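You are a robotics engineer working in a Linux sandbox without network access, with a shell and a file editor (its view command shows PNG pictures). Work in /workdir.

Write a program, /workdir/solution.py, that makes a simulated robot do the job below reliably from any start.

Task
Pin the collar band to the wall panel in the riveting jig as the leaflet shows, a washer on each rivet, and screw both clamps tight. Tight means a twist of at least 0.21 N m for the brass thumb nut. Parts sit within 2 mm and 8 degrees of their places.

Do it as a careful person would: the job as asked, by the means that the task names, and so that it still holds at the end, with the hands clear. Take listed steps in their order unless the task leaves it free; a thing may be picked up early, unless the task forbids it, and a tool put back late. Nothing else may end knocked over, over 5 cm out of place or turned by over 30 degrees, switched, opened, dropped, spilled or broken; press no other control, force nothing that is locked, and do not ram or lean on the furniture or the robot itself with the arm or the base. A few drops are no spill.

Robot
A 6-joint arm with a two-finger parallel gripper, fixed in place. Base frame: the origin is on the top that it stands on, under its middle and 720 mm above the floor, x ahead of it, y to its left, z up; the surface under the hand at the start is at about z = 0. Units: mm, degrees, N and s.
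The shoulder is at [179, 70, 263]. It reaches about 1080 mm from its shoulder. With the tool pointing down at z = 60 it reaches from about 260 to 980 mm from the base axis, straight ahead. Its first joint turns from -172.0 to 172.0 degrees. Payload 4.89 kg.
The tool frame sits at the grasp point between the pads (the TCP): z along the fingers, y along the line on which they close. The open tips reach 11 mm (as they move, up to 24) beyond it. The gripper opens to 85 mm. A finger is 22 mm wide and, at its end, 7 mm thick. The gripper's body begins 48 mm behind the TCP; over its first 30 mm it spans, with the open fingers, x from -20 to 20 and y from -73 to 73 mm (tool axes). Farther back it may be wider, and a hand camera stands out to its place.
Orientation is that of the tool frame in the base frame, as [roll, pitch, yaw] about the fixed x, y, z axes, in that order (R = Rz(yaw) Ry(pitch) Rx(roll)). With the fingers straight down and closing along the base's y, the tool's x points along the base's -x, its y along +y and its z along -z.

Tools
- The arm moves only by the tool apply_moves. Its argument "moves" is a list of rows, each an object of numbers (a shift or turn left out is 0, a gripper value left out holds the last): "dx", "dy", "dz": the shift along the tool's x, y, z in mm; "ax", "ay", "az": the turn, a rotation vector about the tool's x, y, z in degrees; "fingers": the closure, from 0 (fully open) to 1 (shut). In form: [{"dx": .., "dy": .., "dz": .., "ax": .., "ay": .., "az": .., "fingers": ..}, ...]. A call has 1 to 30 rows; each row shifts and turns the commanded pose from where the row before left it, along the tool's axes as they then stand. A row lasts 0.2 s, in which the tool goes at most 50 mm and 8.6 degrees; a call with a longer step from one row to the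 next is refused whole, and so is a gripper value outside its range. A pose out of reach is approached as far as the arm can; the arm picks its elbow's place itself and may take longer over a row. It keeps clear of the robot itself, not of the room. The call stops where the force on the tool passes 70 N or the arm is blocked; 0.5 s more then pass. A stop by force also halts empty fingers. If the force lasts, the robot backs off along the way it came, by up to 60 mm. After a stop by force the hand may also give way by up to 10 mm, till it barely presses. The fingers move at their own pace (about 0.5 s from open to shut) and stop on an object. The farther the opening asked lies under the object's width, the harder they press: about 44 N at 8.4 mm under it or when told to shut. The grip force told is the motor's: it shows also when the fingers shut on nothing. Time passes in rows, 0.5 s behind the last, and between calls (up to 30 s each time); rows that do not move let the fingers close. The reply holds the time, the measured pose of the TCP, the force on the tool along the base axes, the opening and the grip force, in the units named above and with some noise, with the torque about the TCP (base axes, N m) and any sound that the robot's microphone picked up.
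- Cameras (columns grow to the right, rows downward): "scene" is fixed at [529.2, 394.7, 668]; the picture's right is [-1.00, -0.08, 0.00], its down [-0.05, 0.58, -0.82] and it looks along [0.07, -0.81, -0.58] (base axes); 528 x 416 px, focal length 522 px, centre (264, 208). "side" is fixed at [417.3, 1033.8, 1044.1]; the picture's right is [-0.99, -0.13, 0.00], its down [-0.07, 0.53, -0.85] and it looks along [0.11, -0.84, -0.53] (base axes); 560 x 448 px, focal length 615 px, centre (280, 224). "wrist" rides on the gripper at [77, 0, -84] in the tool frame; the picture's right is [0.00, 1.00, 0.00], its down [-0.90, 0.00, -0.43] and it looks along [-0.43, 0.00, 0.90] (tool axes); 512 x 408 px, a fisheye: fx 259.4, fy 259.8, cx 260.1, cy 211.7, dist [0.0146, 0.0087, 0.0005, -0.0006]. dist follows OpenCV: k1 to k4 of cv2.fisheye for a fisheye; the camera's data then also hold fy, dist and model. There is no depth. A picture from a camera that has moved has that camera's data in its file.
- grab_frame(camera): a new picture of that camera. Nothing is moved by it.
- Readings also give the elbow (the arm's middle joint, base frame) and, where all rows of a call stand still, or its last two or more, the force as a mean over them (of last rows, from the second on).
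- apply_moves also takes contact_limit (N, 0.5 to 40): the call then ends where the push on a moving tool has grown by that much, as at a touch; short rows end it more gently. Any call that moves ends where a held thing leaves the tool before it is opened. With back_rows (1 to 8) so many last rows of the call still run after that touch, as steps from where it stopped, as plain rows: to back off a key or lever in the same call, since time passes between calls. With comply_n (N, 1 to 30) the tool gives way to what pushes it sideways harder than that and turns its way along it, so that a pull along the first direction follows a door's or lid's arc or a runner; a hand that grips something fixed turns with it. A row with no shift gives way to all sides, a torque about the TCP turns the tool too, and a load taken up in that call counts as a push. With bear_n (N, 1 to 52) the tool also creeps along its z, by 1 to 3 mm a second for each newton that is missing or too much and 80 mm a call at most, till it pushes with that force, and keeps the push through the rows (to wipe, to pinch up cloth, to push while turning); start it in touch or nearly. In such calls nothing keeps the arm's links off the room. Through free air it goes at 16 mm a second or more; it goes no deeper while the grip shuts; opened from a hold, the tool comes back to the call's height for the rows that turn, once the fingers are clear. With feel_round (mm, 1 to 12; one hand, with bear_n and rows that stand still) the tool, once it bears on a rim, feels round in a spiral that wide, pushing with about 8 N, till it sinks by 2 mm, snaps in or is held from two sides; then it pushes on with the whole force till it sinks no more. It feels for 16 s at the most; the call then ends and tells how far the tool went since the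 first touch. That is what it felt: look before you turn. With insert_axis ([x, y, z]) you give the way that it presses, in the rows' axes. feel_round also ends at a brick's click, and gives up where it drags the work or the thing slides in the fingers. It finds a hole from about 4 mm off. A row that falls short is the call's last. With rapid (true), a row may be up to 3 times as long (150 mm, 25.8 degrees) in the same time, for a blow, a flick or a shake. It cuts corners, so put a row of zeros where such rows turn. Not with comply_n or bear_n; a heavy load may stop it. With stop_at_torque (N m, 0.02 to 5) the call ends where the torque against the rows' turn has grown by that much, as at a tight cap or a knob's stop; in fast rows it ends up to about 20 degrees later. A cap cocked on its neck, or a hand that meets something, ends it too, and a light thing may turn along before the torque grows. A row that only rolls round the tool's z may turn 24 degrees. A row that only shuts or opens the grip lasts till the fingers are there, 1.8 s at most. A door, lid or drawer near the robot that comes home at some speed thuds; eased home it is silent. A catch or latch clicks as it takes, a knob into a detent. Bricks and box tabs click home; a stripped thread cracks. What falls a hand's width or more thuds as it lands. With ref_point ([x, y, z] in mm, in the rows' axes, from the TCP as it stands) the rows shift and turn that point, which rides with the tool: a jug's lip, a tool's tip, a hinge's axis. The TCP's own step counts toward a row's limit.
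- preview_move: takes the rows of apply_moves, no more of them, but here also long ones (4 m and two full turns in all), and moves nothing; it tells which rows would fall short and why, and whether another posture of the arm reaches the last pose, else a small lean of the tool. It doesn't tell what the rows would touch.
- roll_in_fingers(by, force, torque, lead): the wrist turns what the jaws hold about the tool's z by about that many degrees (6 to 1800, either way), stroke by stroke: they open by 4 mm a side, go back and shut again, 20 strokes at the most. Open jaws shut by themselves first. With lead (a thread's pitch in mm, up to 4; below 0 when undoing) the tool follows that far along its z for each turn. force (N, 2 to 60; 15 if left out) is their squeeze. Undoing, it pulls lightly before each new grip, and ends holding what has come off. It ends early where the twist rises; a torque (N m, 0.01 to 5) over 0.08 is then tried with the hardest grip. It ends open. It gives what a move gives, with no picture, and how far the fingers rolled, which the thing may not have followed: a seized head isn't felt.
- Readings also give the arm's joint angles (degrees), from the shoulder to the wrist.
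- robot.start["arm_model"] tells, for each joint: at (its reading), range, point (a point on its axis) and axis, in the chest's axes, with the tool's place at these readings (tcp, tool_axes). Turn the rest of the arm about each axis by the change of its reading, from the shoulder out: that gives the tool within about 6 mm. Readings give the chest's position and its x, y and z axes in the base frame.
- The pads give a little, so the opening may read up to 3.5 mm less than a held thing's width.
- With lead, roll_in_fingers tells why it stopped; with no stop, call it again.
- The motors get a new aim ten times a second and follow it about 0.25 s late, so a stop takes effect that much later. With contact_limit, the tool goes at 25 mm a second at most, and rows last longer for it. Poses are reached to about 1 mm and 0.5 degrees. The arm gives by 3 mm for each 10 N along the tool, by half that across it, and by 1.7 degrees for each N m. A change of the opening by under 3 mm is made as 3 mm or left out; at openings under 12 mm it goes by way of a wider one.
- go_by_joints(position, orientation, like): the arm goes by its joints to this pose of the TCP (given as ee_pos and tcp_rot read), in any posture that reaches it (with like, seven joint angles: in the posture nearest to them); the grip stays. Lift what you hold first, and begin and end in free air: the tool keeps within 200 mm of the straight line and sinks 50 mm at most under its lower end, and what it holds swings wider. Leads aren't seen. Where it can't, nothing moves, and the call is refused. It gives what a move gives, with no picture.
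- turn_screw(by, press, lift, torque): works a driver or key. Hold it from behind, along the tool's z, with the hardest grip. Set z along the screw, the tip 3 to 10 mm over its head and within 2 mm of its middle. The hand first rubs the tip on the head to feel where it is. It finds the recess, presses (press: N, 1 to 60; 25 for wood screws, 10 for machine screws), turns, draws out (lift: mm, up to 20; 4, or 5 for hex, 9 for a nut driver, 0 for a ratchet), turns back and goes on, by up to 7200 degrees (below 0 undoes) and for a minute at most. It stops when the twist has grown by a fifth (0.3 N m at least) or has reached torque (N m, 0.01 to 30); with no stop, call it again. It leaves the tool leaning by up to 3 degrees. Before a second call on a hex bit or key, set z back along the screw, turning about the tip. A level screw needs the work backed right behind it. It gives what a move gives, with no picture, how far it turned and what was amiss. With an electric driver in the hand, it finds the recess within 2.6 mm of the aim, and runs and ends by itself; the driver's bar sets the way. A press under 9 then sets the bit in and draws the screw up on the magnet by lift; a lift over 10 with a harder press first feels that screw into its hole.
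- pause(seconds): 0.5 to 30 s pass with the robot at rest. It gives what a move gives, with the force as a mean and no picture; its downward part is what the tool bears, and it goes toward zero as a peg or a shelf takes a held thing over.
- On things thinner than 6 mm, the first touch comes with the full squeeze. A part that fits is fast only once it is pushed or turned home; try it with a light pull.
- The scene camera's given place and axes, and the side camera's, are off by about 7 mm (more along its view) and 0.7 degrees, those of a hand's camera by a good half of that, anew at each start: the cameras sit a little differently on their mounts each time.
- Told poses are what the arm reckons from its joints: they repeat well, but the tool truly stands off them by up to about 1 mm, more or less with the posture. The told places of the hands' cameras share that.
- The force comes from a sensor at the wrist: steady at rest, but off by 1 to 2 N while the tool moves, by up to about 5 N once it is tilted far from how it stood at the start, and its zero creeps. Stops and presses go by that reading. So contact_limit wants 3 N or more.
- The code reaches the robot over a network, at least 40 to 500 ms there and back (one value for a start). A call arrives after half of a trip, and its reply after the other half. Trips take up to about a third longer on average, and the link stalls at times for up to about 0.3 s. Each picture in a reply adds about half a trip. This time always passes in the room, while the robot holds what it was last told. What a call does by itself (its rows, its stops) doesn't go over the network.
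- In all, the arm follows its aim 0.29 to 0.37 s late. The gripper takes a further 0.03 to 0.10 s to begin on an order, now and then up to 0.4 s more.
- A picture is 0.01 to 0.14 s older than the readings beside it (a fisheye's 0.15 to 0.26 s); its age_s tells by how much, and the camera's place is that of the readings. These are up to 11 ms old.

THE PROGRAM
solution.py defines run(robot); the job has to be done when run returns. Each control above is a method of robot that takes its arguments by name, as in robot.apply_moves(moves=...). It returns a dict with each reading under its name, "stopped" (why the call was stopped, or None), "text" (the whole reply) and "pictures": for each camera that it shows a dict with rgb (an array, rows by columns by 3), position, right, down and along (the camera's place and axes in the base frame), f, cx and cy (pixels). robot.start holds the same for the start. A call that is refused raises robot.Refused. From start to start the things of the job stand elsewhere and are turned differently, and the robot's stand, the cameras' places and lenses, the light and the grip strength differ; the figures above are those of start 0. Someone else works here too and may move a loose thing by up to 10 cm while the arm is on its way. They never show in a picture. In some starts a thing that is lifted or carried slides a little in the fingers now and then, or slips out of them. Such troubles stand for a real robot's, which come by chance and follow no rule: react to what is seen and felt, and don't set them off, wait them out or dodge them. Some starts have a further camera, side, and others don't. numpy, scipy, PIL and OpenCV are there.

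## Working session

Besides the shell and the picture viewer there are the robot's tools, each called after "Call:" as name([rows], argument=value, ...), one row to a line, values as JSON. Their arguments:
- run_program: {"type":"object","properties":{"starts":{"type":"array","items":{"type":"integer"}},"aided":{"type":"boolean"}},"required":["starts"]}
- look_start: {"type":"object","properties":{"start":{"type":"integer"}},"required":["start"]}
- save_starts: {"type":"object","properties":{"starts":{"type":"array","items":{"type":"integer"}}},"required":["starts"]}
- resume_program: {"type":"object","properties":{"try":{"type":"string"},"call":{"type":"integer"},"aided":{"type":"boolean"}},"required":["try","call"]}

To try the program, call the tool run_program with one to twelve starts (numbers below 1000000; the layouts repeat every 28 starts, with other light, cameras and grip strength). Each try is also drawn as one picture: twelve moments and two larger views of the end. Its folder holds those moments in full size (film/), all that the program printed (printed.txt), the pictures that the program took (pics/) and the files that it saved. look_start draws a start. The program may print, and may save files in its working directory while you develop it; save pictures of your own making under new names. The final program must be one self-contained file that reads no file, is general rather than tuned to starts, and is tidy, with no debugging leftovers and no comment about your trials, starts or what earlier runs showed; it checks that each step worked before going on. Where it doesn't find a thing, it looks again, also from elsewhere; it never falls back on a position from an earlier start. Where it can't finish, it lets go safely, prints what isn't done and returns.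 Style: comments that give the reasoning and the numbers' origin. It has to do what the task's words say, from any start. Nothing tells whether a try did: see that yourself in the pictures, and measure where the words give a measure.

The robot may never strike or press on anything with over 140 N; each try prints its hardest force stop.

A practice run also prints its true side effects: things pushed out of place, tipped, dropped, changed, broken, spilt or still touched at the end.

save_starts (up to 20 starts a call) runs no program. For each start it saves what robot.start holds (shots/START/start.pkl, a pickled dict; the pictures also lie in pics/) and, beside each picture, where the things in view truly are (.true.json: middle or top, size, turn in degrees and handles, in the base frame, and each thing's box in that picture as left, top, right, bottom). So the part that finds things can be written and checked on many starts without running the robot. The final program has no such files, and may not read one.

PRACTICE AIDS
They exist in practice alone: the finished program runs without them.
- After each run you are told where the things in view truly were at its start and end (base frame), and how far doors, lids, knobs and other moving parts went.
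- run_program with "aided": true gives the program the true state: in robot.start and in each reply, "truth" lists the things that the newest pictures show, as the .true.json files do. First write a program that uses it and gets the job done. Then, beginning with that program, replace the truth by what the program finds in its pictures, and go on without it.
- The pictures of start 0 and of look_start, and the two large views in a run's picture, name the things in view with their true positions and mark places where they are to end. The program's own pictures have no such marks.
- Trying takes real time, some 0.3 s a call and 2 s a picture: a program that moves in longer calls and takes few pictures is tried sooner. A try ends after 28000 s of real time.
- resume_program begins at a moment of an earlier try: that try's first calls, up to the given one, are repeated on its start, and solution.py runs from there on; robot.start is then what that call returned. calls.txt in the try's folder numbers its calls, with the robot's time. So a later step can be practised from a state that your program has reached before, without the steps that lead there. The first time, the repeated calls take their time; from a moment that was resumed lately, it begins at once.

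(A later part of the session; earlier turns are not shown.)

Call:
run_program(starts=[58,59,60,61,67,68,69,70,71,73,76,78], aided=true)

```text
start 58: the program ran to its end; ended at 1362 s after 621 calls; force stops 0; side effects: none; picture: runs/016_start58/film.png
truly, at the start (base frame, mm): toothed wall panel middle [1058.0, -293.0, 28.0], turned -180.0 degrees; lipped collar band middle [1058.0, -186.0, 27.0], turned -180.0 degrees; flat-head rivet middle [501.0, -90.0, 23.0], turned 171.0 degrees; copper washer middle [555.0, -190.0, 25.0], turned -180.0 degrees; flat-head rivet middle [814.0, -394.0, 5.0], turned -172.0 degrees; copper washer middle [509.0, -190.0, 25.0], turned -180.0 degrees; flat-head rivet middle [605.0, -102.0, 23.0], turned 164.0 degrees; copper washer middle [463.0, -190.0, 25.0], turned -180.0 degrees; flat-head rivet middle [382.0, -98.0, 23.0], turned 131.0 degrees; copper washer middle [417.0, -190.0, 25.0], turned -180.0 degrees; flat-head rivet middle [358.0, -359.0, 23.0], turned 8.0 degrees; copper washer middle [371.0, -190.0, 25.0], turned -180.0 degrees; strap clamp middle [601.0, -314.0, 18.0], turned -146.0 degrees; strap clamp middle [442.0, -354.0, 18.0], turned 45.0 degrees; brass thumb nut middle [546.0, -127.0, 20.0], turned -41.0 degrees; brass thumb nut middle [414.0, -283.0, 20.0], turned -52.0 degrees
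truly, at the end (base frame, mm): toothed wall panel middle [759.0, -213.0, 38.0], turned 180.0 degrees; lipped collar band middle [760.0, -181.0, 38.0], turned 180.0 degrees; flat-head rivet middle [760.0, -185.0, 38.0], turned 166.0 degrees; copper washer middle [680.0, -185.0, 33.0], turned -167.0 degrees; flat-head rivet middle [680.0, -185.0, 38.0], turned 71.0 degrees; copper washer middle [720.0, -185.0, 33.0], turned -159.0 degrees; flat-head rivet middle [800.0, -185.0, 38.0], turned 170.0 degrees; copper washer middle [800.0, -185.0, 33.0], turned -132.0 degrees; flat-head rivet middle [840.0, -185.0, 38.0], turned 133.0 degrees; copper washer middle [840.0, -185.0, 33.0], turned -160.0 degrees; flat-head rivet middle [720.0, -185.0, 38.0], turned 2.0 degrees; copper washer middle [760.0, -185.0, 33.0], turned -137.0 degrees; strap clamp middle [884.0, -185.0, 37.0], turned 0.0 degrees; strap clamp middle [637.0, -185.0, 37.0], turned 180.0 degrees; brass thumb nut middle [637.0, -185.0, 51.0], turned -67.0 degrees; brass thumb nut middle [883.0, -185.0, 51.0], turned -74.0 degrees
seated 16 sim 1361 real 3379 pics 115 troubles 1

start 59: the program ran to its end; ended at 1435 s after 675 calls; force stops 0; side effects: none; picture: runs/016_start59/film.png
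truly, at the start (base frame, mm): toothed wall panel middle [393.0, -142.0, 28.0], turned -90.0 degrees; lipped collar band middle [286.0, -142.0, 27.0], turned -90.0 degrees; flat-head rivet middle [252.0, -663.0, 23.0], turned 95.0 degrees; copper washer middle [290.0, -645.0, 25.0], turned -90.0 degrees; flat-head rivet middle [460.0, -507.0, 23.0], turned 146.0 degrees; copper washer middle [290.0, -691.0, 25.0], turned -90.0 degrees; flat-head rivet middle [343.0, -673.0, 23.0], turned 52.0 degrees; copper washer middle [290.0, -737.0, 25.0], turned -90.0 degrees; flat-head rivet middle [488.0, -727.0, 5.0], turned -128.0 degrees; copper washer middle [290.0, -783.0, 25.0], turned -90.0 degrees; flat-head rivet middle [197.0, -762.0, 23.0], turned -20.0 degrees; copper washer middle [290.0, -829.0, 25.0], turned -90.0 degrees; strap clamp middle [430.0, -810.0, 21.0], turned 76.0 degrees; strap clamp middle [349.0, -751.0, 23.0], turned -27.0 degrees; brass thumb nut middle [220.0, -164.0, 20.0], turned -127.0 degrees; brass thumb nut middle [411.0, -536.0, 20.0], turned -158.0 degrees
truly, at the end (base frame, mm): toothed wall panel middle [312.0, -440.0, 38.0], turned -90.0 degrees; lipped collar band middle [281.0, -440.0, 38.0], turned -90.0 degrees; flat-head rivet middle [285.0, -360.0, 38.0], turned 94.0 degrees; copper washer middle [285.0, -440.0, 33.0], turned -86.0 degrees; flat-head rivet middle [285.0, -400.0, 38.0], turned 153.0 degrees; copper washer middle [285.0, -480.0, 33.0], turned -70.0 degrees; flat-head rivet middle [285.0, -480.0, 38.0], turned 52.0 degrees; copper washer middle [285.0, -520.0, 33.0], turned -66.0 degrees; flat-head rivet middle [285.0, -520.0, 38.0], turned 15.0 degrees; copper washer middle [285.0, -400.0, 33.0],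 turned -65.0 degrees; flat-head rivet middle [285.0, -440.0, 38.0], turned -9.0 degrees; copper washer middle [285.0, -360.0, 33.0], turned -106.0 degrees; strap clamp middle [284.0, -563.0, 37.0], turned -90.0 degrees; strap clamp middle [284.0, -315.0, 37.0], turned 89.0 degrees; brass thumb nut middle [284.0, -562.0, 51.0], turned -162.0 degrees; brass thumb nut middle [285.0, -316.0, 51.0], turned 173.0 degrees
seated 16 sim 1435 real 3805 pics 123 troubles 1

start 60: the program ran to its end; ended at 1270 s after 719 calls; force stops 0; side effects: none; picture: runs/016_start60/film.png
truly, at the start (base frame, mm): toothed wall panel middle [1058.0, -193.0, 28.0], turned 180.0 degrees; lipped collar band middle [1058.0, -86.0, 27.0], turned 180.0 degrees; flat-head rivet middle [468.0, -250.0, 23.0], turned 180.0 degrees; copper washer middle [555.0, -90.0, 25.0], turned 180.0 degrees; flat-head rivet middle [595.0, -202.0, 23.0], turned -151.0 degrees; copper washer middle [509.0, -90.0, 25.0], turned 180.0 degrees; flat-head rivet middle [514.0, -177.0, 23.0], turned 84.0 degrees; copper washer middle [463.0, -90.0, 25.0], turned 180.0 degrees; flat-head rivet middle [638.0, 18.0, 23.0], turned -79.0 degrees; copper washer middle [417.0, -90.0, 25.0], turned 180.0 degrees; flat-head rivet middle [323.0, -78.0, 5.0], turned -80.0 degrees; copper washer middle [371.0, -90.0, 25.0], turned 180.0 degrees; strap clamp middle [666.0, -286.0, 6.0], turned -5.0 degrees; strap clamp middle [455.0, 8.0, 18.0], turned 9.0 degrees; brass thumb nut middle [689.0, 1.0, 20.0], turned -94.0 degrees; brass thumb nut middle [955.0, -5.0, 20.0], turned -52.0 degrees
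truly, at the end (base frame, mm): toothed wall panel middle [760.0, -112.0, 38.0], turned 180.0 degrees; lipped collar band middle [760.0, -81.0, 38.0], turned 180.0 degrees; flat-head rivet middle [720.0, -85.0, 38.0], turned -176.0 degrees; copper washer middle [760.0, -85.0, 33.0], turned -174.0 degrees; flat-head rivet middle [840.0, -85.0, 38.0], turned -142.0 degrees; copper washer middle [800.0, -85.0, 33.0], turned -155.0 degrees; flat-head rivet middle [760.0, -85.0, 38.0], turned 89.0 degrees; copper washer middle [720.0, -85.0, 33.0], turned -135.0 degrees; flat-head rivet middle [800.0, -85.0, 38.0], turned -86.0 degrees; copper washer middle [417.0, -90.0, 25.0], turned -180.0 degrees; flat-head rivet middle [680.0, -85.0, 38.0], turned 48.0 degrees; copper washer middle [840.0, -85.0, 33.0], turned -160.0 degrees; strap clamp middle [666.0, -286.0, 6.0], turned -5.0 degrees; strap clamp middle [455.0, 8.0, 18.0], turned 9.0 degrees; brass thumb nut middle [689.0, 1.0, 20.0], turned -94.0 degrees; brass thumb nut middle [955.0, -5.0, 20.0], turned -52.0 degrees
Stopped: 14 tries did not bring a washer to its place
Not in place: washer, clamp, clamp, nut, nut
seated 11 sim 1270 real 2275 pics 188 troubles 25

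start 61: the program ran to its end; ended at 2529 s after 924 calls; force stops 0; side effects: none; picture: runs/016_start61/film.png
truly, at the start (base frame, mm): toothed wall panel middle [1058.0, -143.0, 28.0], turned 180.0 degrees; lipped collar band middle [1058.0, -36.0, 27.0], turned 180.0 degrees; flat-head rivet middle [420.0, -135.0, 23.0], turned 68.0 degrees; copper washer middle [555.0, -40.0, 25.0], turned 180.0 degrees; flat-head rivet middle [498.0, -245.0, 5.0], turned -148.0 degrees; copper washer middle [509.0, -40.0, 25.0], turned 180.0 degrees; flat-head rivet middle [384.0, -11.0, 23.0], turned -14.0 degrees; copper washer middle [463.0, -40.0, 25.0], turned 180.0 degrees; flat-head rivet middle [508.0, -126.0, 23.0], turned -93.0 degrees; copper washer middle [417.0, -40.0, 25.0], turned 180.0 degrees; flat-head rivet middle [612.0, 57.0, 23.0], turned 105.0 degrees; copper washer middle [371.0, -40.0, 25.0], turned 180.0 degrees; strap clamp middle [526.0, 67.0, 18.0], turned -167.0 degrees; strap clamp middle [420.0, 44.0, 18.0], turned 105.0 degrees; brass thumb nut middle [561.0, -229.0, 12.0], turned 3.0 degrees; brass thumb nut middle [969.0, 25.0, 20.0], turned -100.0 degrees
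truly, at the end (base frame, mm): toothed wall panel middle [760.0, -61.0, 38.0], turned 180.0 degrees; lipped collar band middle [760.0, -31.0, 38.0], turned 180.0 degrees; flat-head rivet middle [760.0, -34.0, 38.0], turned 71.0 degrees; copper washer middle [840.0, -34.0, 33.0], turned -128.0 degrees; flat-head rivet middle [680.0, -34.0, 38.0], turned 47.0 degrees; copper washer middle [680.0, -34.0, 33.0], turned 179.0 degrees; flat-head rivet middle [840.0, -34.0, 38.0], turned -9.0 degrees; copper washer middle [720.0, -34.0, 33.0], turned 161.0 degrees; flat-head rivet middle [720.0, -34.0, 38.0], turned -101.0 degrees; copper washer middle [800.0, -34.0, 33.0], turned 159.0 degrees; flat-head rivet middle [800.0, -34.0, 38.0], turned 108.0 degrees; copper washer middle [760.0, -34.0, 33.0], turned 173.0 degrees; strap clamp middle [884.0, -35.0, 37.0], turned 0.0 degrees; strap clamp middle [637.0, -35.0, 37.0], turned 179.0 degrees; brass thumb nut middle [579.0, -191.0, 20.0], turned -19.0 degrees; brass thumb nut middle [883.0, -34.0, 52.0], turned -169.0 degrees
Stopped: 14 tries did not bring a nut to its place
Not in place: nut, nut
seated 14 sim 2529 real 7807 pics 201 troubles 15

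start 67: the program ran to its end; ended at 1225 s after 585 calls; force stops 0; side effects: none; picture: runs/016_start67/film.png
truly, at the start (base frame, mm): toothed wall panel middle [1058.0, -93.0, 28.0], turned 180.0 degrees; lipped collar band middle [1058.0, 14.0, 27.0], turned 180.0 degrees; flat-head rivet middle [355.0, 55.0, 23.0], turned 38.0 degrees; copper washer middle [555.0, 10.0, 25.0], turned 180.0 degrees; flat-head rivet middle [477.0, -102.0, 23.0], turned -106.0 degrees; copper washer middle [509.0, 10.0, 25.0], turned 180.0 degrees; flat-head rivet middle [348.0, -167.0, 23.0], turned -7.0 degrees; copper washer middle [463.0, 10.0, 25.0], turned 180.0 degrees; flat-head rivet middle [581.0, -150.0, 23.0], turned 104.0 degrees; copper washer middle [417.0, 10.0, 25.0], turned 180.0 degrees; flat-head rivet middle [519.0, 83.0, 23.0], turned 16.0 degrees; copper washer middle [371.0, 10.0, 25.0], turned 180.0 degrees; strap clamp middle [681.0, -178.0, 14.0], turned -39.0 degrees; strap clamp middle [408.0, 79.0, 18.0], turned -15.0 degrees; brass thumb nut middle [486.0, -144.0, 20.0], turned 117.0 degrees; brass thumb nut middle [855.0, -129.0, 20.0], turned 133.0 degrees
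truly, at the end (base frame, mm): toothed wall panel middle [760.0, -12.0, 38.0], turned -180.0 degrees; lipped collar band middle [760.0, 20.0, 38.0], turned -180.0 degrees; flat-head rivet middle [840.0, 16.0, 38.0], turned 43.0 degrees; copper washer middle [760.0, 16.0, 33.0], turned 173.0 degrees; flat-head rivet middle [800.0, 16.0, 38.0], turned -107.0 degrees; copper washer middle [720.0, 16.0, 33.0], turned 129.0 degrees; flat-head rivet middle [680.0, 16.0, 38.0], turned -10.0 degrees; copper washer middle [840.0, 16.0, 33.0], turned 103.0 degrees; flat-head rivet middle [720.0, 15.0, 38.0], turned 105.0 degrees; copper washer middle [680.0, 16.0, 33.0], turned 179.0 degrees; flat-head rivet middle [760.0, 16.0, 38.0], turned 18.0 degrees; copper washer middle [800.0, 16.0, 33.0], turned 158.0 degrees; strap clamp middle [635.0, 15.0, 37.0], turned -180.0 degrees; strap clamp middle [884.0, 15.0, 37.0], turned 0.0 degrees; brass thumb nut middle [883.0, 15.0, 51.0], turned 154.0 degrees; brass thumb nut middle [637.0, 15.0, 51.0], turned 96.0 degrees
seated 16 sim 1224 real 3331 pics 122 troubles 1

start 68: the program ran to its end; ended at 1194 s after 578 calls; force stops 0; side effects: none; picture: runs/016_start68/film.png
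truly, at the start (base frame, mm): toothed wall panel middle [393.0, -142.0, 28.0], turned -90.0 degrees; lipped collar band middle [286.0, -142.0, 27.0], turned -90.0 degrees; flat-head rivet middle [401.0, -654.0, 23.0], turned 77.0 degrees; copper washer middle [290.0, -645.0, 25.0], turned -90.0 degrees; flat-head rivet middle [217.0, -829.0, 23.0], turned 28.0 degrees; copper washer middle [290.0, -691.0, 25.0], turned -90.0 degrees; flat-head rivet middle [402.0, -602.0, 23.0], turned 80.0 degrees; copper washer middle [290.0, -737.0, 25.0], turned -90.0 degrees; flat-head rivet middle [432.0, -765.0, 23.0], turned -128.0 degrees; copper washer middle [290.0, -783.0, 25.0], turned -90.0 degrees; flat-head rivet middle [427.0, -855.0, 23.0], turned 149.0 degrees; copper washer middle [290.0, -829.0, 25.0], turned -90.0 degrees; strap clamp middle [463.0, -454.0, 18.0], turned -106.0 degrees; strap clamp middle [232.0, -719.0, 18.0], turned -40.0 degrees; brass thumb nut middle [199.0, -490.0, 20.0], turned 6.0 degrees; brass thumb nut middle [479.0, -774.0, 13.0], turned -63.0 degrees
truly, at the end (base frame, mm): toothed wall panel middle [312.0, -440.0, 38.0], turned -90.0 degrees; lipped collar band middle [281.0, -440.0, 38.0], turned -90.0 degrees; flat-head rivet middle [285.0, -480.0, 38.0], turned 90.0 degrees; copper washer middle [285.0, -480.0, 33.0], turned -90.0 degrees; flat-head rivet middle [285.0, -520.0, 38.0], turned 40.0 degrees; copper washer middle [285.0, -520.0, 33.0], turned -64.0 degrees; flat-head rivet middle [285.0, -400.0, 38.0], turned 76.0 degrees; copper washer middle [285.0, -400.0, 33.0], turned -70.0 degrees; flat-head rivet middle [285.0, -440.0, 38.0], turned -135.0 degrees; copper washer middle [285.0, -360.0, 33.0], turned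 -125.0 degrees; flat-head rivet middle [285.0, -360.0, 38.0], turned 150.0 degrees; copper washer middle [285.0, -440.0, 33.0], turned -68.0 degrees; strap clamp middle [285.0, -564.0, 37.0], turned -90.0 degrees; strap clamp middle [286.0, -315.0, 37.0], turned 90.0 degrees; brass thumb nut middle [285.0, -317.0, 51.0], turned -29.0 degrees; brass thumb nut middle [285.0, -563.0, 51.0], turned -61.0 degrees
seated 16 sim 1194 real 3520 pics 107 troubles 2

start 69: the program ran to its end; ended at 1196 s after 600 calls; force stops 0; side effects: none; picture: runs/016_start69/film.png
truly, at the start (base frame, mm): toothed wall panel middle [754.0, -743.0, 28.0], turned 135.0 degrees; lipped collar band middle [829.0, -667.0, 27.0], turned 135.0 degrees; flat-head rivet middle [286.0, -321.0, 23.0], turned 166.0 degrees; copper washer middle [470.0, -314.0, 25.0], turned 135.0 degrees; flat-head rivet middle [587.0, -283.0, 23.0], turned 171.0 degrees; copper washer middle [438.0, -282.0, 25.0], turned 135.0 degrees; flat-head rivet middle [512.0, -263.0, 23.0], turned 58.0 degrees; copper washer middle [405.0, -249.0, 25.0], turned 135.0 degrees; flat-head rivet middle [222.0, -300.0, 23.0], turned 109.0 degrees; copper washer middle [373.0, -217.0, 25.0], turned 135.0 degrees; flat-head rivet middle [204.0, -278.0, 23.0], turned -130.0 degrees; copper washer middle [340.0, -184.0, 25.0], turned 135.0 degrees; strap clamp middle [382.0, -344.0, 22.0], turned 75.0 degrees; strap clamp middle [298.0, -242.0, 21.0], turned -10.0 degrees; brass thumb nut middle [414.0, -464.0, 20.0], turned -137.0 degrees; brass thumb nut middle [736.0, -443.0, 20.0], turned -80.0 degrees
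truly, at the end (base frame, mm): toothed wall panel middle [600.0, -475.0, 38.0], turned 135.0 degrees; lipped collar band middle [622.0, -453.0, 38.0], turned 135.0 degrees; flat-head rivet middle [675.0, -512.0, 38.0], turned 169.0 degrees; copper washer middle [619.0, -456.0, 33.0], turned 128.0 degrees; flat-head rivet middle [562.0, -399.0, 38.0], turned 179.0 degrees; copper washer middle [648.0, -484.0, 33.0], turned 102.0 degrees; flat-head rivet middle [591.0, -427.0, 38.0], turned 63.0 degrees; copper washer middle [562.0, -399.0, 33.0], turned 115.0 degrees; flat-head rivet middle [619.0, -455.0, 38.0], turned 102.0 degrees; copper washer middle [675.0, -512.0, 33.0], turned 83.0 degrees; flat-head rivet middle [647.0, -484.0, 38.0], turned -132.0 degrees; copper washer middle [591.0, -427.0, 33.0], turned 114.0 degrees; strap clamp middle [707.0, -543.0, 37.0], turned -45.0 degrees; strap clamp middle [531.0, -368.0, 37.0], turned 135.0 degrees; brass thumb nut middle [706.0, -543.0, 51.0], turned -172.0 degrees; brass thumb nut middle [532.0, -369.0, 51.0], turned -113.0 degrees
seated 16 sim 1196 real 3277 pics 112 troubles 3

start 70: the program ran to its end; ended at 322 s after 196 calls; force stops 0; side effects: none; picture: runs/016_start70/film.png
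truly, at the start (base frame, mm): toothed wall panel middle [683.0, -813.0, 28.0], turned 135.0 degrees; lipped collar band middle [758.0, -738.0, 27.0], turned 135.0 degrees; flat-head rivet middle [318.0, -208.0, 23.0], turned 87.0 degrees; copper washer middle [400.0, -385.0, 25.0], turned 135.0 degrees; flat-head rivet middle [266.0, -354.0, 17.0], turned -109.0 degrees; copper washer middle [367.0, -353.0, 25.0], turned 135.0 degrees; flat-head rivet middle [386.0, -301.0, 23.0], turned -132.0 degrees; copper washer middle [335.0, -320.0, 25.0], turned 135.0 degrees; flat-head rivet middle [139.0, -392.0, 11.0], turned 127.0 degrees; copper washer middle [302.0, -288.0, 25.0], turned 135.0 degrees; flat-head rivet middle [465.0, -308.0, 23.0], turned -49.0 degrees; copper washer middle [270.0, -255.0, 25.0], turned 135.0 degrees; strap clamp middle [297.0, -533.0, 18.0], turned -54.0 degrees; strap clamp middle [263.0, -465.0, 18.0], turned -72.0 degrees; brass thumb nut middle [717.0, -576.0, 20.0], turned 117.0 degrees; brass thumb nut middle [362.0, -548.0, 20.0], turned -39.0 degrees
truly, at the end (base frame, mm): toothed wall panel middle [683.0, -813.0, 28.0], turned 135.0 degrees; lipped collar band middle [758.0, -738.0, 27.0], turned 135.0 degrees; flat-head rivet middle [548.0, -526.0, 38.0], turned 94.0 degrees; copper washer middle [400.0, -385.0, 25.0], turned 135.0 degrees; flat-head rivet middle [266.0, -354.0, 17.0], turned -109.0 degrees; copper washer middle [367.0, -353.0, 25.0], turned 135.0 degrees; flat-head rivet middle [577.0, -555.0, 38.0], turned -143.0 degrees; copper washer middle [335.0, -320.0, 25.0], turned 135.0 degrees; flat-head rivet middle [520.0, -499.0, 38.0], turned 127.0 degrees; copper washer middle [302.0, -288.0, 25.0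], turned 135.0 degrees; flat-head rivet middle [605.0, -583.0, 38.0], turned -48.0 degrees; copper washer middle [270.0, -255.0, 25.0], turned 135.0 degrees; strap clamp middle [297.0, -533.0, 18.0], turned -54.0 degrees; strap clamp middle [253.0, -408.0, 18.0], turned -70.0 degrees; brass thumb nut middle [717.0, -576.0, 20.0], turned 117.0 degrees; brass thumb nut middle [362.0, -548.0, 20.0], turned -39.0 degrees
Stopped: 14 tries did not bring a rivet to its place
Not in place: rivet, panel, band, washer, washer, washer, washer, washer, clamp, clamp, nut, nut
seated 4 sim 322 real 701 pics 44 troubles 15

start 71: the program ran to its end; ended at 925 s after 472 calls; force stops 0; side effects: none; picture: runs/016_start71/film.png
truly, at the start (base frame, mm): toothed wall panel middle [1058.0, -193.0, 28.0], turned 180.0 degrees; lipped collar band middle [1058.0, -86.0, 27.0], turned 180.0 degrees; flat-head rivet middle [826.0, 7.0, 23.0], turned -1.0 degrees; copper washer middle [555.0, -90.0, 25.0], turned 180.0 degrees; flat-head rivet middle [309.0, -122.0, 5.0], turned -45.0 degrees; copper washer middle [509.0, -90.0, 25.0], turned 180.0 degrees; flat-head rivet middle [734.0, -200.0, 23.0], turned 66.0 degrees; copper washer middle [463.0, -90.0, 25.0], turned 180.0 degrees; flat-head rivet middle [414.0, -30.0, 23.0], turned 106.0 degrees; copper washer middle [417.0, -90.0, 25.0], turned 180.0 degrees; flat-head rivet middle [574.0, -202.0, 23.0], turned -89.0 degrees; copper washer middle [371.0, -90.0, 25.0], turned 180.0 degrees; strap clamp middle [685.0, 4.0, 18.0], turned 156.0 degrees; strap clamp middle [489.0, -263.0, 18.0], turned -29.0 degrees; brass thumb nut middle [692.0, -281.0, 12.0], turned 175.0 degrees; brass thumb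 nut middle [954.0, -10.0, 20.0], turned -10.0 degrees
truly, at the end (base frame, mm): toothed wall panel middle [1058.0, -193.0, 28.0], turned 180.0 degrees; lipped collar band middle [1058.0, -86.0, 27.0], turned 180.0 degrees; flat-head rivet middle [840.0, -85.0, 38.0], turned -6.0 degrees; copper washer middle [555.0, -90.0, 25.0], turned -180.0 degrees; flat-head rivet middle [500.0, 0.0, 17.0], turned 151.0 degrees; copper washer middle [509.0, -90.0, 25.0], turned -180.0 degrees; flat-head rivet middle [720.0, -85.0, 38.0], turned 66.0 degrees; copper washer middle [463.0, -90.0, 25.0], turned -180.0 degrees; flat-head rivet middle [760.0, -86.0, 38.0], turned 104.0 degrees; copper washer middle [417.0, -90.0, 25.0], turned 180.0 degrees; flat-head rivet middle [800.0, -85.0, 38.0], turned -91.0 degrees; copper washer middle [371.0, -90.0, 25.0], turned 180.0 degrees; strap clamp middle [685.0, 4.0, 18.0], turned 156.0 degrees; strap clamp middle [489.0, -263.0, 18.0], turned -29.0 degrees; brass thumb nut middle [692.0, -281.0, 12.0], turned 175.0 degrees; brass thumb nut middle [954.0, -10.0, 20.0], turned -10.0 degrees
Stopped: 14 tries did not bring a rivet to its place
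Not in place: rivet, panel, band, washer, washer, washer, washer, washer, clamp, clamp, nut, nut
seated 4 sim 925 real 1674 pics 120 troubles 13

start 73: the program ran to its end; ended at 1264 s after 625 calls; force stops 0; side effects: none; picture: runs/016_start73/film.png
truly, at the start (base frame, mm): toothed wall panel middle [1058.0, -193.0, 28.0], turned 180.0 degrees; lipped collar band middle [1058.0, -86.0, 27.0], turned 180.0 degrees; flat-head rivet middle [543.0, -198.0, 23.0], turned 155.0 degrees; copper washer middle [555.0, -90.0, 25.0], turned 180.0 degrees; flat-head rivet middle [722.0, -296.0, 5.0], turned -171.0 degrees; copper washer middle [509.0, -90.0, 25.0], turned 180.0 degrees; flat-head rivet middle [633.0, -230.0, 23.0], turned 92.0 degrees; copper washer middle [463.0, -90.0, 25.0], turned 180.0 degrees; flat-head rivet middle [440.0, -42.0, 23.0], turned 174.0 degrees; copper washer middle [417.0, -90.0, 25.0], turned 180.0 degrees; flat-head rivet middle [538.0, -12.0, 23.0], turned -100.0 degrees; copper washer middle [371.0, -90.0, 25.0], turned 180.0 degrees; strap clamp middle [565.0, -285.0, 6.0], turned -174.0 degrees; strap clamp middle [449.0, 2.0, 18.0], turned 149.0 degrees; brass thumb nut middle [893.0, -8.0, 20.0], turned 11.0 degrees; brass thumb nut middle [855.0, -225.0, 20.0], turned -142.0 degrees
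truly, at the end (base frame, mm): toothed wall panel middle [760.0, -113.0, 38.0], turned 180.0 degrees; lipped collar band middle [761.0, -81.0, 38.0], turned 180.0 degrees; flat-head rivet middle [720.0, -85.0, 38.0], turned 154.0 degrees; copper washer middle [720.0, -85.0, 33.0], turned 178.0 degrees; flat-head rivet middle [680.0, -85.0, 38.0], turned 179.0 degrees; copper washer middle [800.0, -85.0, 33.0], turned -156.0 degrees; flat-head rivet middle [760.0, -85.0, 38.0], turned 85.0 degrees; copper washer middle [680.0, -85.0, 33.0], turned -126.0 degrees; flat-head rivet middle [800.0, -85.0, 38.0], turned 177.0 degrees; copper washer middle [840.0, -86.0, 33.0], turned -160.0 degrees; flat-head rivet middle [840.0, -85.0, 38.0], turned -95.0 degrees; copper washer middle [760.0, -85.0, 33.0], turned -138.0 degrees; strap clamp middle [636.0, -85.0, 37.0], turned 180.0 degrees; strap clamp middle [884.0, -85.0, 37.0], turned 0.0 degrees; brass thumb nut middle [883.0, -85.0, 51.0], turned -24.0 degrees; brass thumb nut middle [637.0, -85.0, 51.0], turned -174.0 degrees
seated 16 sim 1264 real 3392 pics 113 troubles 1

start 76: the program ran to its end; ended at 1693 s after 682 calls; force stops 0; side effects: none; picture: runs/016_start76/film.png
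truly, at the start (base frame, mm): toothed wall panel middle [393.0, -142.0, 28.0], turned -90.0 degrees; lipped collar band middle [286.0, -142.0, 27.0], turned -90.0 degrees; flat-head rivet middle [418.0, -307.0, 23.0], turned -2.0 degrees; copper washer middle [290.0, -645.0, 25.0], turned -90.0 degrees; flat-head rivet middle [492.0, -602.0, 5.0], turned -125.0 degrees; copper washer middle [290.0, -691.0, 25.0], turned -90.0 degrees; flat-head rivet middle [423.0, -612.0, 23.0], turned 74.0 degrees; copper washer middle [290.0, -737.0, 25.0], turned -90.0 degrees; flat-head rivet middle [447.0, -680.0, 23.0], turned -80.0 degrees; copper washer middle [290.0, -783.0, 25.0], turned -90.0 degrees; flat-head rivet middle [209.0, -625.0, 23.0], turned 62.0 degrees; copper washer middle [290.0, -829.0, 25.0], turned -90.0 degrees; strap clamp middle [454.0, -424.0, 18.0], turned -143.0 degrees; strap clamp middle [460.0, -543.0, 17.0], turned -168.0 degrees; brass thumb nut middle [218.0, -672.0, 20.0], turned 173.0 degrees; brass thumb nut middle [401.0, -652.0, 20.0], turned -137.0 degrees
truly, at the end (base frame, mm): toothed wall panel middle [312.0, -440.0, 38.0], turned -90.0 degrees; lipped collar band middle [281.0, -440.0, 38.0], turned -90.0 degrees; flat-head rivet middle [285.0, -440.0, 38.0], turned 0.0 degrees; copper washer middle [285.0, -400.0, 33.0], turned -83.0 degrees; flat-head rivet middle [285.0, -520.0, 38.0], turned 43.0 degrees; copper washer middle [284.0, -360.0, 33.0], turned -141.0 degrees; flat-head rivet middle [285.0, -400.0, 38.0], turned 67.0 degrees; copper washer middle [285.0, -520.0, 33.0], turned -68.0 degrees; flat-head rivet middle [285.0, -360.0, 38.0], turned -89.0 degrees; copper washer middle [285.0, -480.0, 33.0],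 turned -68.0 degrees; flat-head rivet middle [285.0, -480.0, 38.0], turned 61.0 degrees; copper washer middle [285.0, -440.0, 33.0], turned -65.0 degrees; strap clamp middle [285.0, -316.0, 37.0], turned 91.0 degrees; strap clamp middle [285.0, -563.0, 37.0], turned -90.0 degrees; brass thumb nut middle [209.0, -623.0, 20.0], turned 85.0 degrees; brass thumb nut middle [285.0, -317.0, 51.0], turned -163.0 degrees
Stopped: 14 tries did not bring a nut to its place
Not in place: nut, nut
seated 14 sim 1693 real 5440 pics 148 troubles 14

start 78: the program ran to its end; ended at 1312 s after 591 calls; force stops 0; side effects: none; picture: runs/016_start78/film.png
truly, at the start (base frame, mm): toothed wall panel middle [393.0, -142.0, 28.0], turned -90.0 degrees; lipped collar band middle [286.0, -142.0, 27.0], turned -90.0 degrees; flat-head rivet middle [186.0, -613.0, 23.0], turned -81.0 degrees; copper washer middle [290.0, -645.0, 25.0], turned -90.0 degrees; flat-head rivet middle [224.0, -440.0, 23.0], turned -149.0 degrees; copper washer middle [290.0, -691.0, 25.0], turned -90.0 degrees; flat-head rivet middle [208.0, -884.0, 5.0], turned 7.0 degrees; copper washer middle [290.0, -737.0, 25.0], turned -90.0 degrees; flat-head rivet middle [219.0, -807.0, 23.0], turned -16.0 degrees; copper washer middle [290.0, -783.0, 25.0], turned -90.0 degrees; flat-head rivet middle [196.0, -545.0, 23.0], turned -8.0 degrees; copper washer middle [290.0, -829.0, 25.0], turned -90.0 degrees; strap clamp middle [419.0, -765.0, 22.0], turned -107.0 degrees; strap clamp middle [440.0, -847.0, 18.0], turned -147.0 degrees; brass thumb nut middle [203.0, -244.0, 20.0], turned -37.0 degrees; brass thumb nut middle [462.0, -618.0, 20.0], turned -24.0 degrees
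truly, at the end (base frame, mm): toothed wall panel middle [313.0, -439.0, 38.0], turned -90.0 degrees; lipped collar band middle [281.0, -440.0, 38.0], turned -90.0 degrees; flat-head rivet middle [285.0, -400.0, 38.0], turned -69.0 degrees; copper washer middle [285.0, -360.0, 33.0], turned -156.0 degrees; flat-head rivet middle [285.0, -440.0, 38.0], turned -138.0 degrees; copper washer middle [285.0, -440.0, 33.0], turned -75.0 degrees; flat-head rivet middle [285.0, -520.0, 38.0], turned -58.0 degrees; copper washer middle [285.0, -520.0, 33.0], turned -69.0 degrees; flat-head rivet middle [285.0, -480.0, 38.0], turned -1.0 degrees; copper washer middle [285.0, -400.0, 33.0], turned -68.0 degrees; flat-head rivet middle [285.0, -360.0, 38.0], turned 0.0 degrees; copper washer middle [285.0, -480.0, 33.0], turned -67.0 degrees; strap clamp middle [284.0, -563.0, 37.0], turned -91.0 degrees; strap clamp middle [285.0, -316.0, 37.0], turned 90.0 degrees; brass thumb nut middle [285.0, -563.0, 51.0], turned -59.0 degrees; brass thumb nut middle [285.0, -317.0, 51.0], turned -48.0 degrees
seated 16 sim 1312 real 3589 pics 114 troubles 1
```

```bash
cd /workdir; for s in 58 59 67 68 69 73 78; do echo "-- $s"; grep "TROUBLE\|survey" runs/016_start$s/log.txt | cut -c1-150; done; for s in 60 70 71; do echo "-- $s"; grep "TROUBLE\|==\|survey\|STOP\|set down" runs/016_start$s/log.txt | cut -c1-150; done
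```

```text
-- 58
  292 c178 p39 TROUBLE the rivet is not where it was seen
-- 59
  279 c167 p40 TROUBLE the fingers shut to 0 mm on the rivet
-- 67
  216 c149 p32 survey 0
  562 c374 p79 survey 0
  764 c500 p108 TROUBLE a move was stopped in row 8: the held thing left the tool
-- 68
  185 c111 p29 TROUBLE the rivet is not where it was seen
  203 c119 p33 TROUBLE the rivet is not where it was seen
-- 69
  275 c201 p41 TROUBLE the washer is not where it was seen
  300 c215 p47 TROUBLE the rivet is not where it was seen
  334 c228 p53 TROUBLE there is no free way for the hand
-- 73
  296 c178 p40 TROUBLE a move was refused (row 1 steps farther than a row can; nothing moved)
-- 78
  408 c241 p55 TROUBLE a move was stopped in row 5: the held thing left the tool
-- 60
   64 c28 p14 == rivet [164.8 116.9  22.5] 0 (308, 0.95, 0.74, True, 2) True 0 0
  109 c62 p19 == rivet [ 121.9 -102.7   22.5] 0 (315, 0.97, 0.75, True, 2) True 0 0
  154 c96 p24 == rivet [246.   92.1  22.5] 0 (312, 0.96, 0.7, True, 2) True 0 0
  190 c120 p29 == rivet [292.  164.8  22.5] 0 (302, 0.94, 0.73, True, 2) True 0 0
  236 c150 p35 == rivet [437.   -4.9   4.5] 100 (444, 0.92, 0.46, True, 3) False 40 42
  248 c153 p36 TROUBLE the rivet is no longer where it was
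  256 c158 p37 TROUBLE the hand fell short of its goal
  281 c168 p42 == rivet [437.2  -8.    4.5] 100 (461, 0.94, 0.56, True, 3) False 6 15
  318 c186 p43 set down -0.5 True
  332 c194 p46 == rivet [299.7 129.9  16.5] 100 (456, 0.96, 0.61, True, 3) False 3 48
  362 c208 p47 TROUBLE the fingers met something beside the rivet
  399 c223 p53 TROUBLE the rivet is not where it was seen
  431 c235 p58 == rivet [300.1 130.4  16.5] 100 (449, 0.92, 0.63, True, 3) False 6 55
  450 c238 p58 TROUBLE the hand fell short of its goal
  472 c248 p62 TROUBLE the rivet is not where it was seen
  479 c253 p63 TROUBLE the hand fell short of its goal
  501 c263 p68 == rivet [300.  131.2  16.5] 100 (407, 0.86, 0.56, True, 3) False 12 55
  526 c276 p69 TROUBLE the fingers met something beside the rivet
  558 c292 p76 == rivet [299.6 130.2  16.5] 100 (439, 0.88, 0.54, True, 3) False 3 48
  584 c305 p77 TROUBLE the fingers met something beside the rivet
  618 c320 p83 TROUBLE the rivet is not where it was seen
  647 c332 p88 == rivet [300.1 129.6  16.5] 100 (446, 0.92, 0.57, True, 3) False 6 42
  692 c351 p89 set down -0.2 True
  700 c357 p91 TROUBLE the rivet is not where it was seen
  720 c367 p95 == rivet [306.5 130.7  22.5] 0 (301, 0.98, 0.61, True, 2) True 2 15
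  771 c398 p102 == panel [-297.7  107.6   28.2] 0 (31017, 0.88, 0.82, True, 2) True 0.0 35
  815 c425 p107 == band [-298.     1.1   27. ] 0 (13351, 0.94, 0.8, True, 2) True 5.0 25
  871 c460 p112 == washer [389.4   5.1  24.8] 0 (273, 0.8, 0.95, True, 2) True 0 0
  918 c494 p117 == washer [251.2   4.8  24.8] 0 (251, 0.82, 0.95, True, 2) True 0 0
  964 c528 p122 == washer [205.3   5.1  24.8] 0 (303, 0.91, 0.99, True, 2) True 0 0
 1006 c555 p127 == washer [297.1   4.9  24.8] 0 (231, 0.77, 0.91, True, 2) True 0 0
 1039 c577 p130 survey 0
 1064 c597 p140 survey 1
 1096 c613 p148 survey 2
 1132 c633 p158 TROUBLE no loose washer is to be seen
 1166 c645 p164 TROUBLE the washer is not where it was seen
 1174 c651 p166 TROUBLE the washer is not where it was seen
 1182 c657 p168 TROUBLE the washer is not where it was seen
 1191 c663 p170 TROUBLE the washer is not where it was seen
 1199 c669 p172 TROUBLE the washer is not where it was seen
 1207 c675 p174 TROUBLE the washer is not where it was seen
 1215 c681 p176 TROUBLE the washer is not where it was seen
 1223 c687 p178 TROUBLE the washer is not where it was seen
 1232 c693 p180 TROUBLE the washer is not where it was seen
 1241 c699 p182 TROUBLE the washer is not where it was seen
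 1249 c705 p184 TROUBLE the washer is not where it was seen
 1258 c711 p186 TROUBLE the washer is not where it was seen
 1266 c717 p188 TROUBLE the washer is not where it was seen
-- 70
   68 c28 p14 == rivet [274.1 -44.7  22.5] 0 (309, 0.98, 0.79, True, 2) True 0 0
   90 c44 p15 STOP stopped in row 6: the held thing left the tool; the commanded pose is now the measured one 0.0 
   90 c44 p15 TROUBLE a move was stopped in row 6: the held thing left the tool
  122 c58 p21 == rivet [213.2 -95.8  22.5] 0 (306, 0.96, 0.76, True, 2) True 0 0
  159 c85 p26 == rivet [240.4 -39.   22.5] 0 (306, 0.97, 0.8, True, 2) True 0 0
  196 c112 p31 == rivet [388.3 -61.7  22.5] 0 (308, 0.97, 0.76, True, 2) True 0 0
  240 c146 p36 == rivet [383.9 194.3  10.5] 0 (291, 0.95, 0.71, True, 2) True 2 0
  286 c175 p42 == rivet [321.4  77.4  16.5] 100 (472, 0.97, 0.57, True, 3) False 30 55
  300 c177 p42 TROUBLE the hand fell short of its goal
  307 c182 p43 TROUBLE the hand fell short of its goal
  311 c185 p44 TROUBLE the hand fell short of its goal
  312 c186 p44 TROUBLE the hand fell short of its goal
  313 c187 p44 TROUBLE the hand fell short of its goal
  314 c188 p44 TROUBLE the hand fell short of its goal
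  315 c189 p44 TROUBLE the hand fell short of its goal
  316 c190 p44 TROUBLE the hand fell short of its goal
  317 c191 p44 TROUBLE the hand fell short of its goal
  318 c192 p44 TROUBLE the hand fell short of its goal
  319 c193 p44 TROUBLE the hand fell short of its goal
  320 c194 p44 TROUBLE the hand fell short of its goal
  321 c195 p44 TROUBLE the hand fell short of its goal
  322 c196 p44 TROUBLE the hand fell short of its goal
-- 71
   59 c28 p14 == rivet [-65.8 -92.2  22.5] 0 (311, 0.98, 0.74, True, 2) True 0 0
   96 c55 p19 TROUBLE the rivet is not where it was seen
  114 c63 p23 == rivet [283.8 100.2  22.5] 0 (313, 0.98, 0.7, True, 2) True 0 0
  155 c93 p28 == rivet [346.  -55.3  22.5] 0 (303, 0.97, 0.69, True, 2) True 0 0
  194 c124 p33 == rivet [ 26.2 114.9  22.5] 0 (304, 0.97, 0.67, True, 2) True 0 0
  238 c154 p39 == rivet [451.8  35.5   4.5] 100 (430, 0.91, 0.44, True, 3) False 3 15
  267 c167 p40 set down -0.6 True
  280 c175 p43 == rivet [300.2 -84.3  16.5] 100 (408, 0.87, 0.51, True, 3) False 12 -30
  304 c189 p44 TROUBLE the fingers shut to 0 mm on the rivet
  340 c205 p51 == rivet [295.7 -81.6  16.5] 100 (397, 0.86, 0.58, True, 3) False 3 48
  371 c219 p52 TROUBLE the hand fell short of its goal
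  379 c223 p52 set down -0.1 False
  414 c239 p59 == rivet [296.1 -82.8  16.5] 100 (466, 0.93, 0.52, True, 3) False 3 48
  437 c248 p60 TROUBLE the hand fell short of its goal
  446 c252 p60 set down -0.3 True
  479 c268 p67 == rivet [295.2 -82.5  16.5] 100 (460, 0.92, 0.49, True, 3) False 12 48
  506 c282 p68 TROUBLE the hand fell short of its goal
  515 c286 p68 set down -0.2 True
  540 c300 p74 TROUBLE the rivet is not where it was seen
  559 c308 p78 TROUBLE the rivet is not where it was seen
  588 c320 p83 == rivet [296.4 -83.3  16.5] 100 (448, 0.91, 0.55, True, 3) False 6 42
  615 c333 p84 TROUBLE the hand fell short of its goal
  624 c337 p84 set down -0.4 True
  657 c353 p91 == rivet [297.4 -83.3  16.5] 100 (470, 0.93, 0.53, True, 3) False 16 48
  684 c366 p92 TROUBLE the hand fell short of its goal
  691 c370 p92 set down -0.0 False
  721 c384 p98 TROUBLE the rivet is not where it was seen
  744 c394 p102 TROUBLE the rivet is not where it was seen
  776 c406 p107 == rivet [296.5 -82.9  16.5] 100 (443, 0.92, 0.6, True, 3) False 16 42
  806 c422 p108 TROUBLE the hand fell short of its goal
  815 c426 p108 set down 0.3 False
  841 c440 p114 TROUBLE the rivet is not where it was seen
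  864 c450 p119 == rivet [296.5 -83.   15.5] 101 (463, 0.92, 0.57, False, 3) False 40 0
  919 c468 p120 set down -1.1 False
```

```bash
cd /workdir && for s in 61 76; do echo "-- $s"; sed -n '/== nut/,$p' runs/016_start$s/log.txt | grep -v "anchor\|sits\|off \|slide" | cut -c1-190 | head -42; done
```

```text
-- 61
  887 c581 p119 == nut [-209.1  -59.9   19.5] 0 (1509, 1.0, 0.76, True, 2) True 0 0
  890 c584 p120 confirm [0.1 0.  0. ] 0.73 0.76
  902 c594 p120 down None [-0.2 -0.3  0.3]
  903 c595 p120 shut 27.5 24.7 [-0.1, 0.0, 0.0]
  906 c598 p121 load [-0.4 -0.  -0. ] 0.79 true [ 0.1 -0.3  0.6] tilt 1/0
  915 c605 p121 in 7.5 of 11.0 True [0.3, 0.4, -0.1]
  966 c606 p121 roll 720.0 77.1 None [179.8  -0.7 105.7]
 1019 c608 p121 roll 720.0 75.8 None [-179.4    0.   105.6]
 1072 c610 p121 roll 720.0 72.8 None [-179.7   -0.1  105.7]
 1141 c612 p121 roll 568.0 71.5 None [-179.8    0.  -140.8]
 1203 c614 p121 roll 720.0 71.3 None [-180.     0.2   97.9]
 1262 c616 p121 STOP the twist at the wrist rose to the torque asked for 41.6 
 1262 c616 p121 roll 480.0 71.4 the twist at the wrist rose to the torque asked for [180.    0.3 151.1]
 1270 c618 p121 roll 45.0 72.9 None [-180.     0.   106.3]
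 1303 c619 p121 STOP it turns too hard, or the strokes slip, at about 0.30 N m 42.9 
 1303 c619 p121 roll -284.0 73.1 it turns too hard, or the strokes slip, at about 0.30 N m [ 179.8    0.3 -107.5]
 1304 c620 p121 TROUBLE the nut did not run down its stud
 1306 c621 p121 STOP stopped in row 5: the held thing left the tool; the commanded pose is now the measured one 0.0 
 1306 c621 p121 TROUBLE a move was stopped in row 5: the held thing left the tool
 1324 c635 p127 TROUBLE the nut is not where it was seen
 1340 c647 p133 TROUBLE the nut is not where it was seen
 1356 c659 p139 TROUBLE the nut is not where it was seen
 1372 c671 p145 TROUBLE the nut is not where it was seen
 1388 c683 p151 TROUBLE the nut is not where it was seen
 1405 c695 p157 TROUBLE the nut is not where it was seen
 1427 c709 p164 == nut [200.1 195.1  12.3] 50 (2258, 0.99, 0.88, False, 3) False 0 15
 1440 c713 p165 confirm [ 0.4 -0.5  0. ] 0.81 0.88
 1447 c719 p165 down None [ 0.4  0.4 -0.6]
 1448 c720 p165 shut 27.3 24.9 [-0.9, -0.2, 1.1]
 1458 c724 p165 set down -0.1 True
 1466 c730 p167 == nut [180.2 155.5  19.5] 0 (1507, 0.98, 0.65, True, 2) True 0 0
 1469 c733 p168 confirm [-0.1 -0.1  0. ] 0.76 0.65
 1479 c741 p168 down None [ 0.6  0.1 -0.2]
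 1480 c742 p168 shut 27.5 25.0 [-0.5, -0.3, 0.2]
 1485 c745 p169 load [ 0.  -0.1  0. ] 0.88 true [ 0.5 -0.1 -0.4] tilt 1/0
 1495 c755 p169 in 14.3 of 11.0 True [-0.2, -0.1, 0.5]
 1512 c756 p169 felt 10.6 [-2.3 -1. ] None
 1514 c758 p170 load [-0.9 -0.  -0.1] 0.42 true [ 1.5  0.7 -4.1] tilt 0/0
 1518 c761 p170 in 10.3 of 11.0 True [0.3, 0.0, 0.5]
 1536 c762 p170 felt 9.2 [-2.6  1.3] None
 1537 c764 p171 load [ 0.1 -0.1  7.2] 0.36 true [  0.7   0.5 -12.5] tilt 0/1
 1544 c769 p171 in 3.2 of 11.0 True [-0.2, 0.1, 0.2]
-- 76
  746 c485 p97 == nut [212.1 116.6  19.5] 0 (2231, 0.99, 0.66, True, 3) True 0 0
  753 c488 p98 confirm [0.2 0.1 0. ] 0.81 0.66
  758 c491 p98 down None [-0.1 -0.   0.6]
  760 c492 p98 shut 28.0 28.8 [-1.1, -0.9, 1.1]
  765 c495 p99 load [-0.3  0.1 -0. ] 0.88 true [ 1.  -0.4  0. ] tilt 1/0
  776 c505 p99 in 7.4 of 11.0 True [-1.3, -0.7, 0.4]
  827 c506 p99 roll 720.0 76.3 None [179.6   0.5 105.7]
  880 c508 p99 roll 720.0 74.4 None [179.7   0.1 105.9]
  932 c510 p99 roll 720.0 70.7 None [179.3  -0.1 106.2]
  972 c512 p99 STOP the twist at the wrist rose to the torque asked for 41.6 
  972 c512 p99 roll 211.0 71.6 the twist at the wrist rose to the torque asked for [-180.     0.3 -121.8]
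  987 c514 p99 roll 45.0 72.4 None [-179.9   -0.1 -166.8]
 1000 c515 p99 STOP the twist at the wrist rose to the torque asked for 41.6 
 1000 c515 p99 roll 8.0 72.4 the twist at the wrist rose to the torque asked for [180.    0.  177.5]
 1008 c517 p99 roll 45.0 72.3 None [-179.8    0.   132.7]
 1020 c518 p99 STOP the twist at the wrist rose to the torque asked for 42.3 
 1020 c518 p99 roll 8.0 72.4 the twist at the wrist rose to the torque asked for [-179.9    0.   118.2]
 1036 c520 p99 roll 45.0 72.1 None [-179.8    0.    73.7]
 1104 c521 p99 roll -900.0 75.1 None [-179.5   -0.5 -107.1]
 1105 c522 p99 TROUBLE the nut did not run down its stud
 1107 c523 p99 STOP stopped in row 5: the held thing left the tool; the commanded pose is now the measured one 0.0 
 1107 c523 p99 TROUBLE a move was stopped in row 5: the held thing left the tool
 1141 c539 p105 TROUBLE the hand fell short of its goal
 1144 c542 p106 TROUBLE the hand fell short of its goal
 1161 c554 p112 TROUBLE the nut is not where it was seen
 1165 c557 p113 TROUBLE the hand fell short of its goal
 1188 c569 p119 TROUBLE the nut is not where it was seen
 1193 c572 p120 TROUBLE the hand fell short of its goal
 1213 c584 p126 == nut [232.1 -67.2  19.5] 0 (1103, 0.84, 0.71, True, 2) True 0 0
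 1218 c587 p127 confirm [0.5 0.3 0. ] 0.0 0.71
 1218 c587 p127 TROUBLE the nut is no longer where it was
 1232 c597 p131 TROUBLE the nut is not where it was seen
 1236 c600 p132 TROUBLE the hand fell short of its goal
 1257 c612 p138 == nut [181.6 -79.8  19.5] 0 (1031, 0.74, 0.78, True, 2) True 4 0
 1261 c615 p139 confirm [0.4 0.1 0. ] 0.8 0.78
 1273 c625 p139 down None [ 0.1 -0.6  0.1]
 1274 c626 p139 shut 27.6 29.0 [-0.2, -1.3, 1.2]
 1279 c629 p140 load [-0.4  0.4 -0.1] 0.73 true [ 1.3 -0.4 -0. ] tilt 0/0
 1289 c639 p140 in 13.7 of 11.0 True [-0.5, -0.9, 1.3]
 1306 c640 p140 felt 13.6 [3.4 0.8] None
 1307 c642 p141 load [0.1 0.  5.5] 0.36 true [ 0.6 -0.7 -9.4] tilt 0/0
 1312 c645 p141 in 7.8 of 11.0 True [-1.1, -0.7, 1.2]
```

```bash
cd /workdir && ls runs/016_start70 | head -20; sed -n '176,182p' runs/016_start70/calls.txt | cut -c1-420; echo; sed -n '608,620p' runs/016_start61/calls.txt | cut -c1-300; for s in 58 59 60 61 67 68 69 70 71 73 76 78; do echo -n "$s: "; grep " shut " runs/016_start$s/log.txt | head -1 | cut -d' ' -f6-10 | tr '\n' ' '; grep " roll " runs/016_start$s/log.txt | awk '{printf "%s%s ", $5, ($7=="None"?"":"T")}'; echo; done
```

```text
calls.txt
film
film.png
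log.txt
pics
printed.txt
shots.pkl
solution.py
176 295.7 s apply_moves
177 300.4 s apply_moves
178 301.6 s apply_moves
179 302.5 s apply_moves
180 305.0 s apply_moves
181 305.1 s grab_frame
182 306.8 s apply_moves

608 1019.3 s roll_in_fingers
609 1020.3 s apply_moves
610 1071.7 s roll_in_fingers
611 1072.7 s apply_moves
612 1141.1 s roll_in_fingers
613 1142.0 s apply_moves
614 1203.2 s roll_in_fingers
615 1204.1 s apply_moves
616 1262.3 s roll_in_fingers
617 1263.2 s apply_moves
618 1270.1 s roll_in_fingers
619 1303.2 s roll_in_fingers
620 1304.3 s apply_moves
58: p15 shut 6.0 36.8 [0.2, 720.0 720.0 720.0 8.0T 12.0T 720.0 720.0 720.0 9.0T 0.0T 
59: p15 shut 6.2 25.2 [0.0, 720.0 720.0 720.0 448.0 0.0T 0.0T 720.0 720.0 720.0 18.0T 0.0T 
60: p15 shut 6.5 29.0 [0.4, 
61: p15 shut 6.5 24.2 [-0.1, 720.0 720.0 720.0 568.0 720.0 480.0T 45.0 -284.0T 720.0 720.0 720.0 720.0 720.0 720.0 -410.0T 720.0 720.0 720.0 720.0 720.0 0.0T 45.0 -790.0 
67: p15 shut 6.5 38.5 [0.0, 720.0 720.0 720.0 7.0T 0.0T 720.0 720.0 720.0 8.0T 0.0T 
68: p15 shut 6.0 39.6 [-0.3, 720.0 720.0 720.0 9.0T 0.0T 720.0 720.0 720.0 19.0T 0.0T 
69: p15 shut 5.9 37.4 [0.4, 720.0 720.0 720.0 19.0T 0.0T 720.0 720.0 720.0 9.0T 0.0T 
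70: p15 shut 6.4 21.7 [-0.2, 
71: p15 shut 6.4 43.0 [0.0, 
73: p15 shut 6.4 37.5 [-0.4, 720.0 720.0 720.0 9.0T 0.0T 720.0 720.0 720.0 35.0T 0.0T 
76: p15 shut 6.3 27.0 [-0.1, 720.0 720.0 720.0 211.0T 45.0 8.0T 45.0 8.0T 45.0 -900.0 720.0 720.0 720.0 693.0T 45.0 720.0 720.0 -270.0T 
78: p15 shut 6.0 29.8 [-0.1, 720.0 720.0 720.0 17.0T 0.0T 720.0 720.0 720.0 17.0T 45.0 7.0T 24.0T 
```

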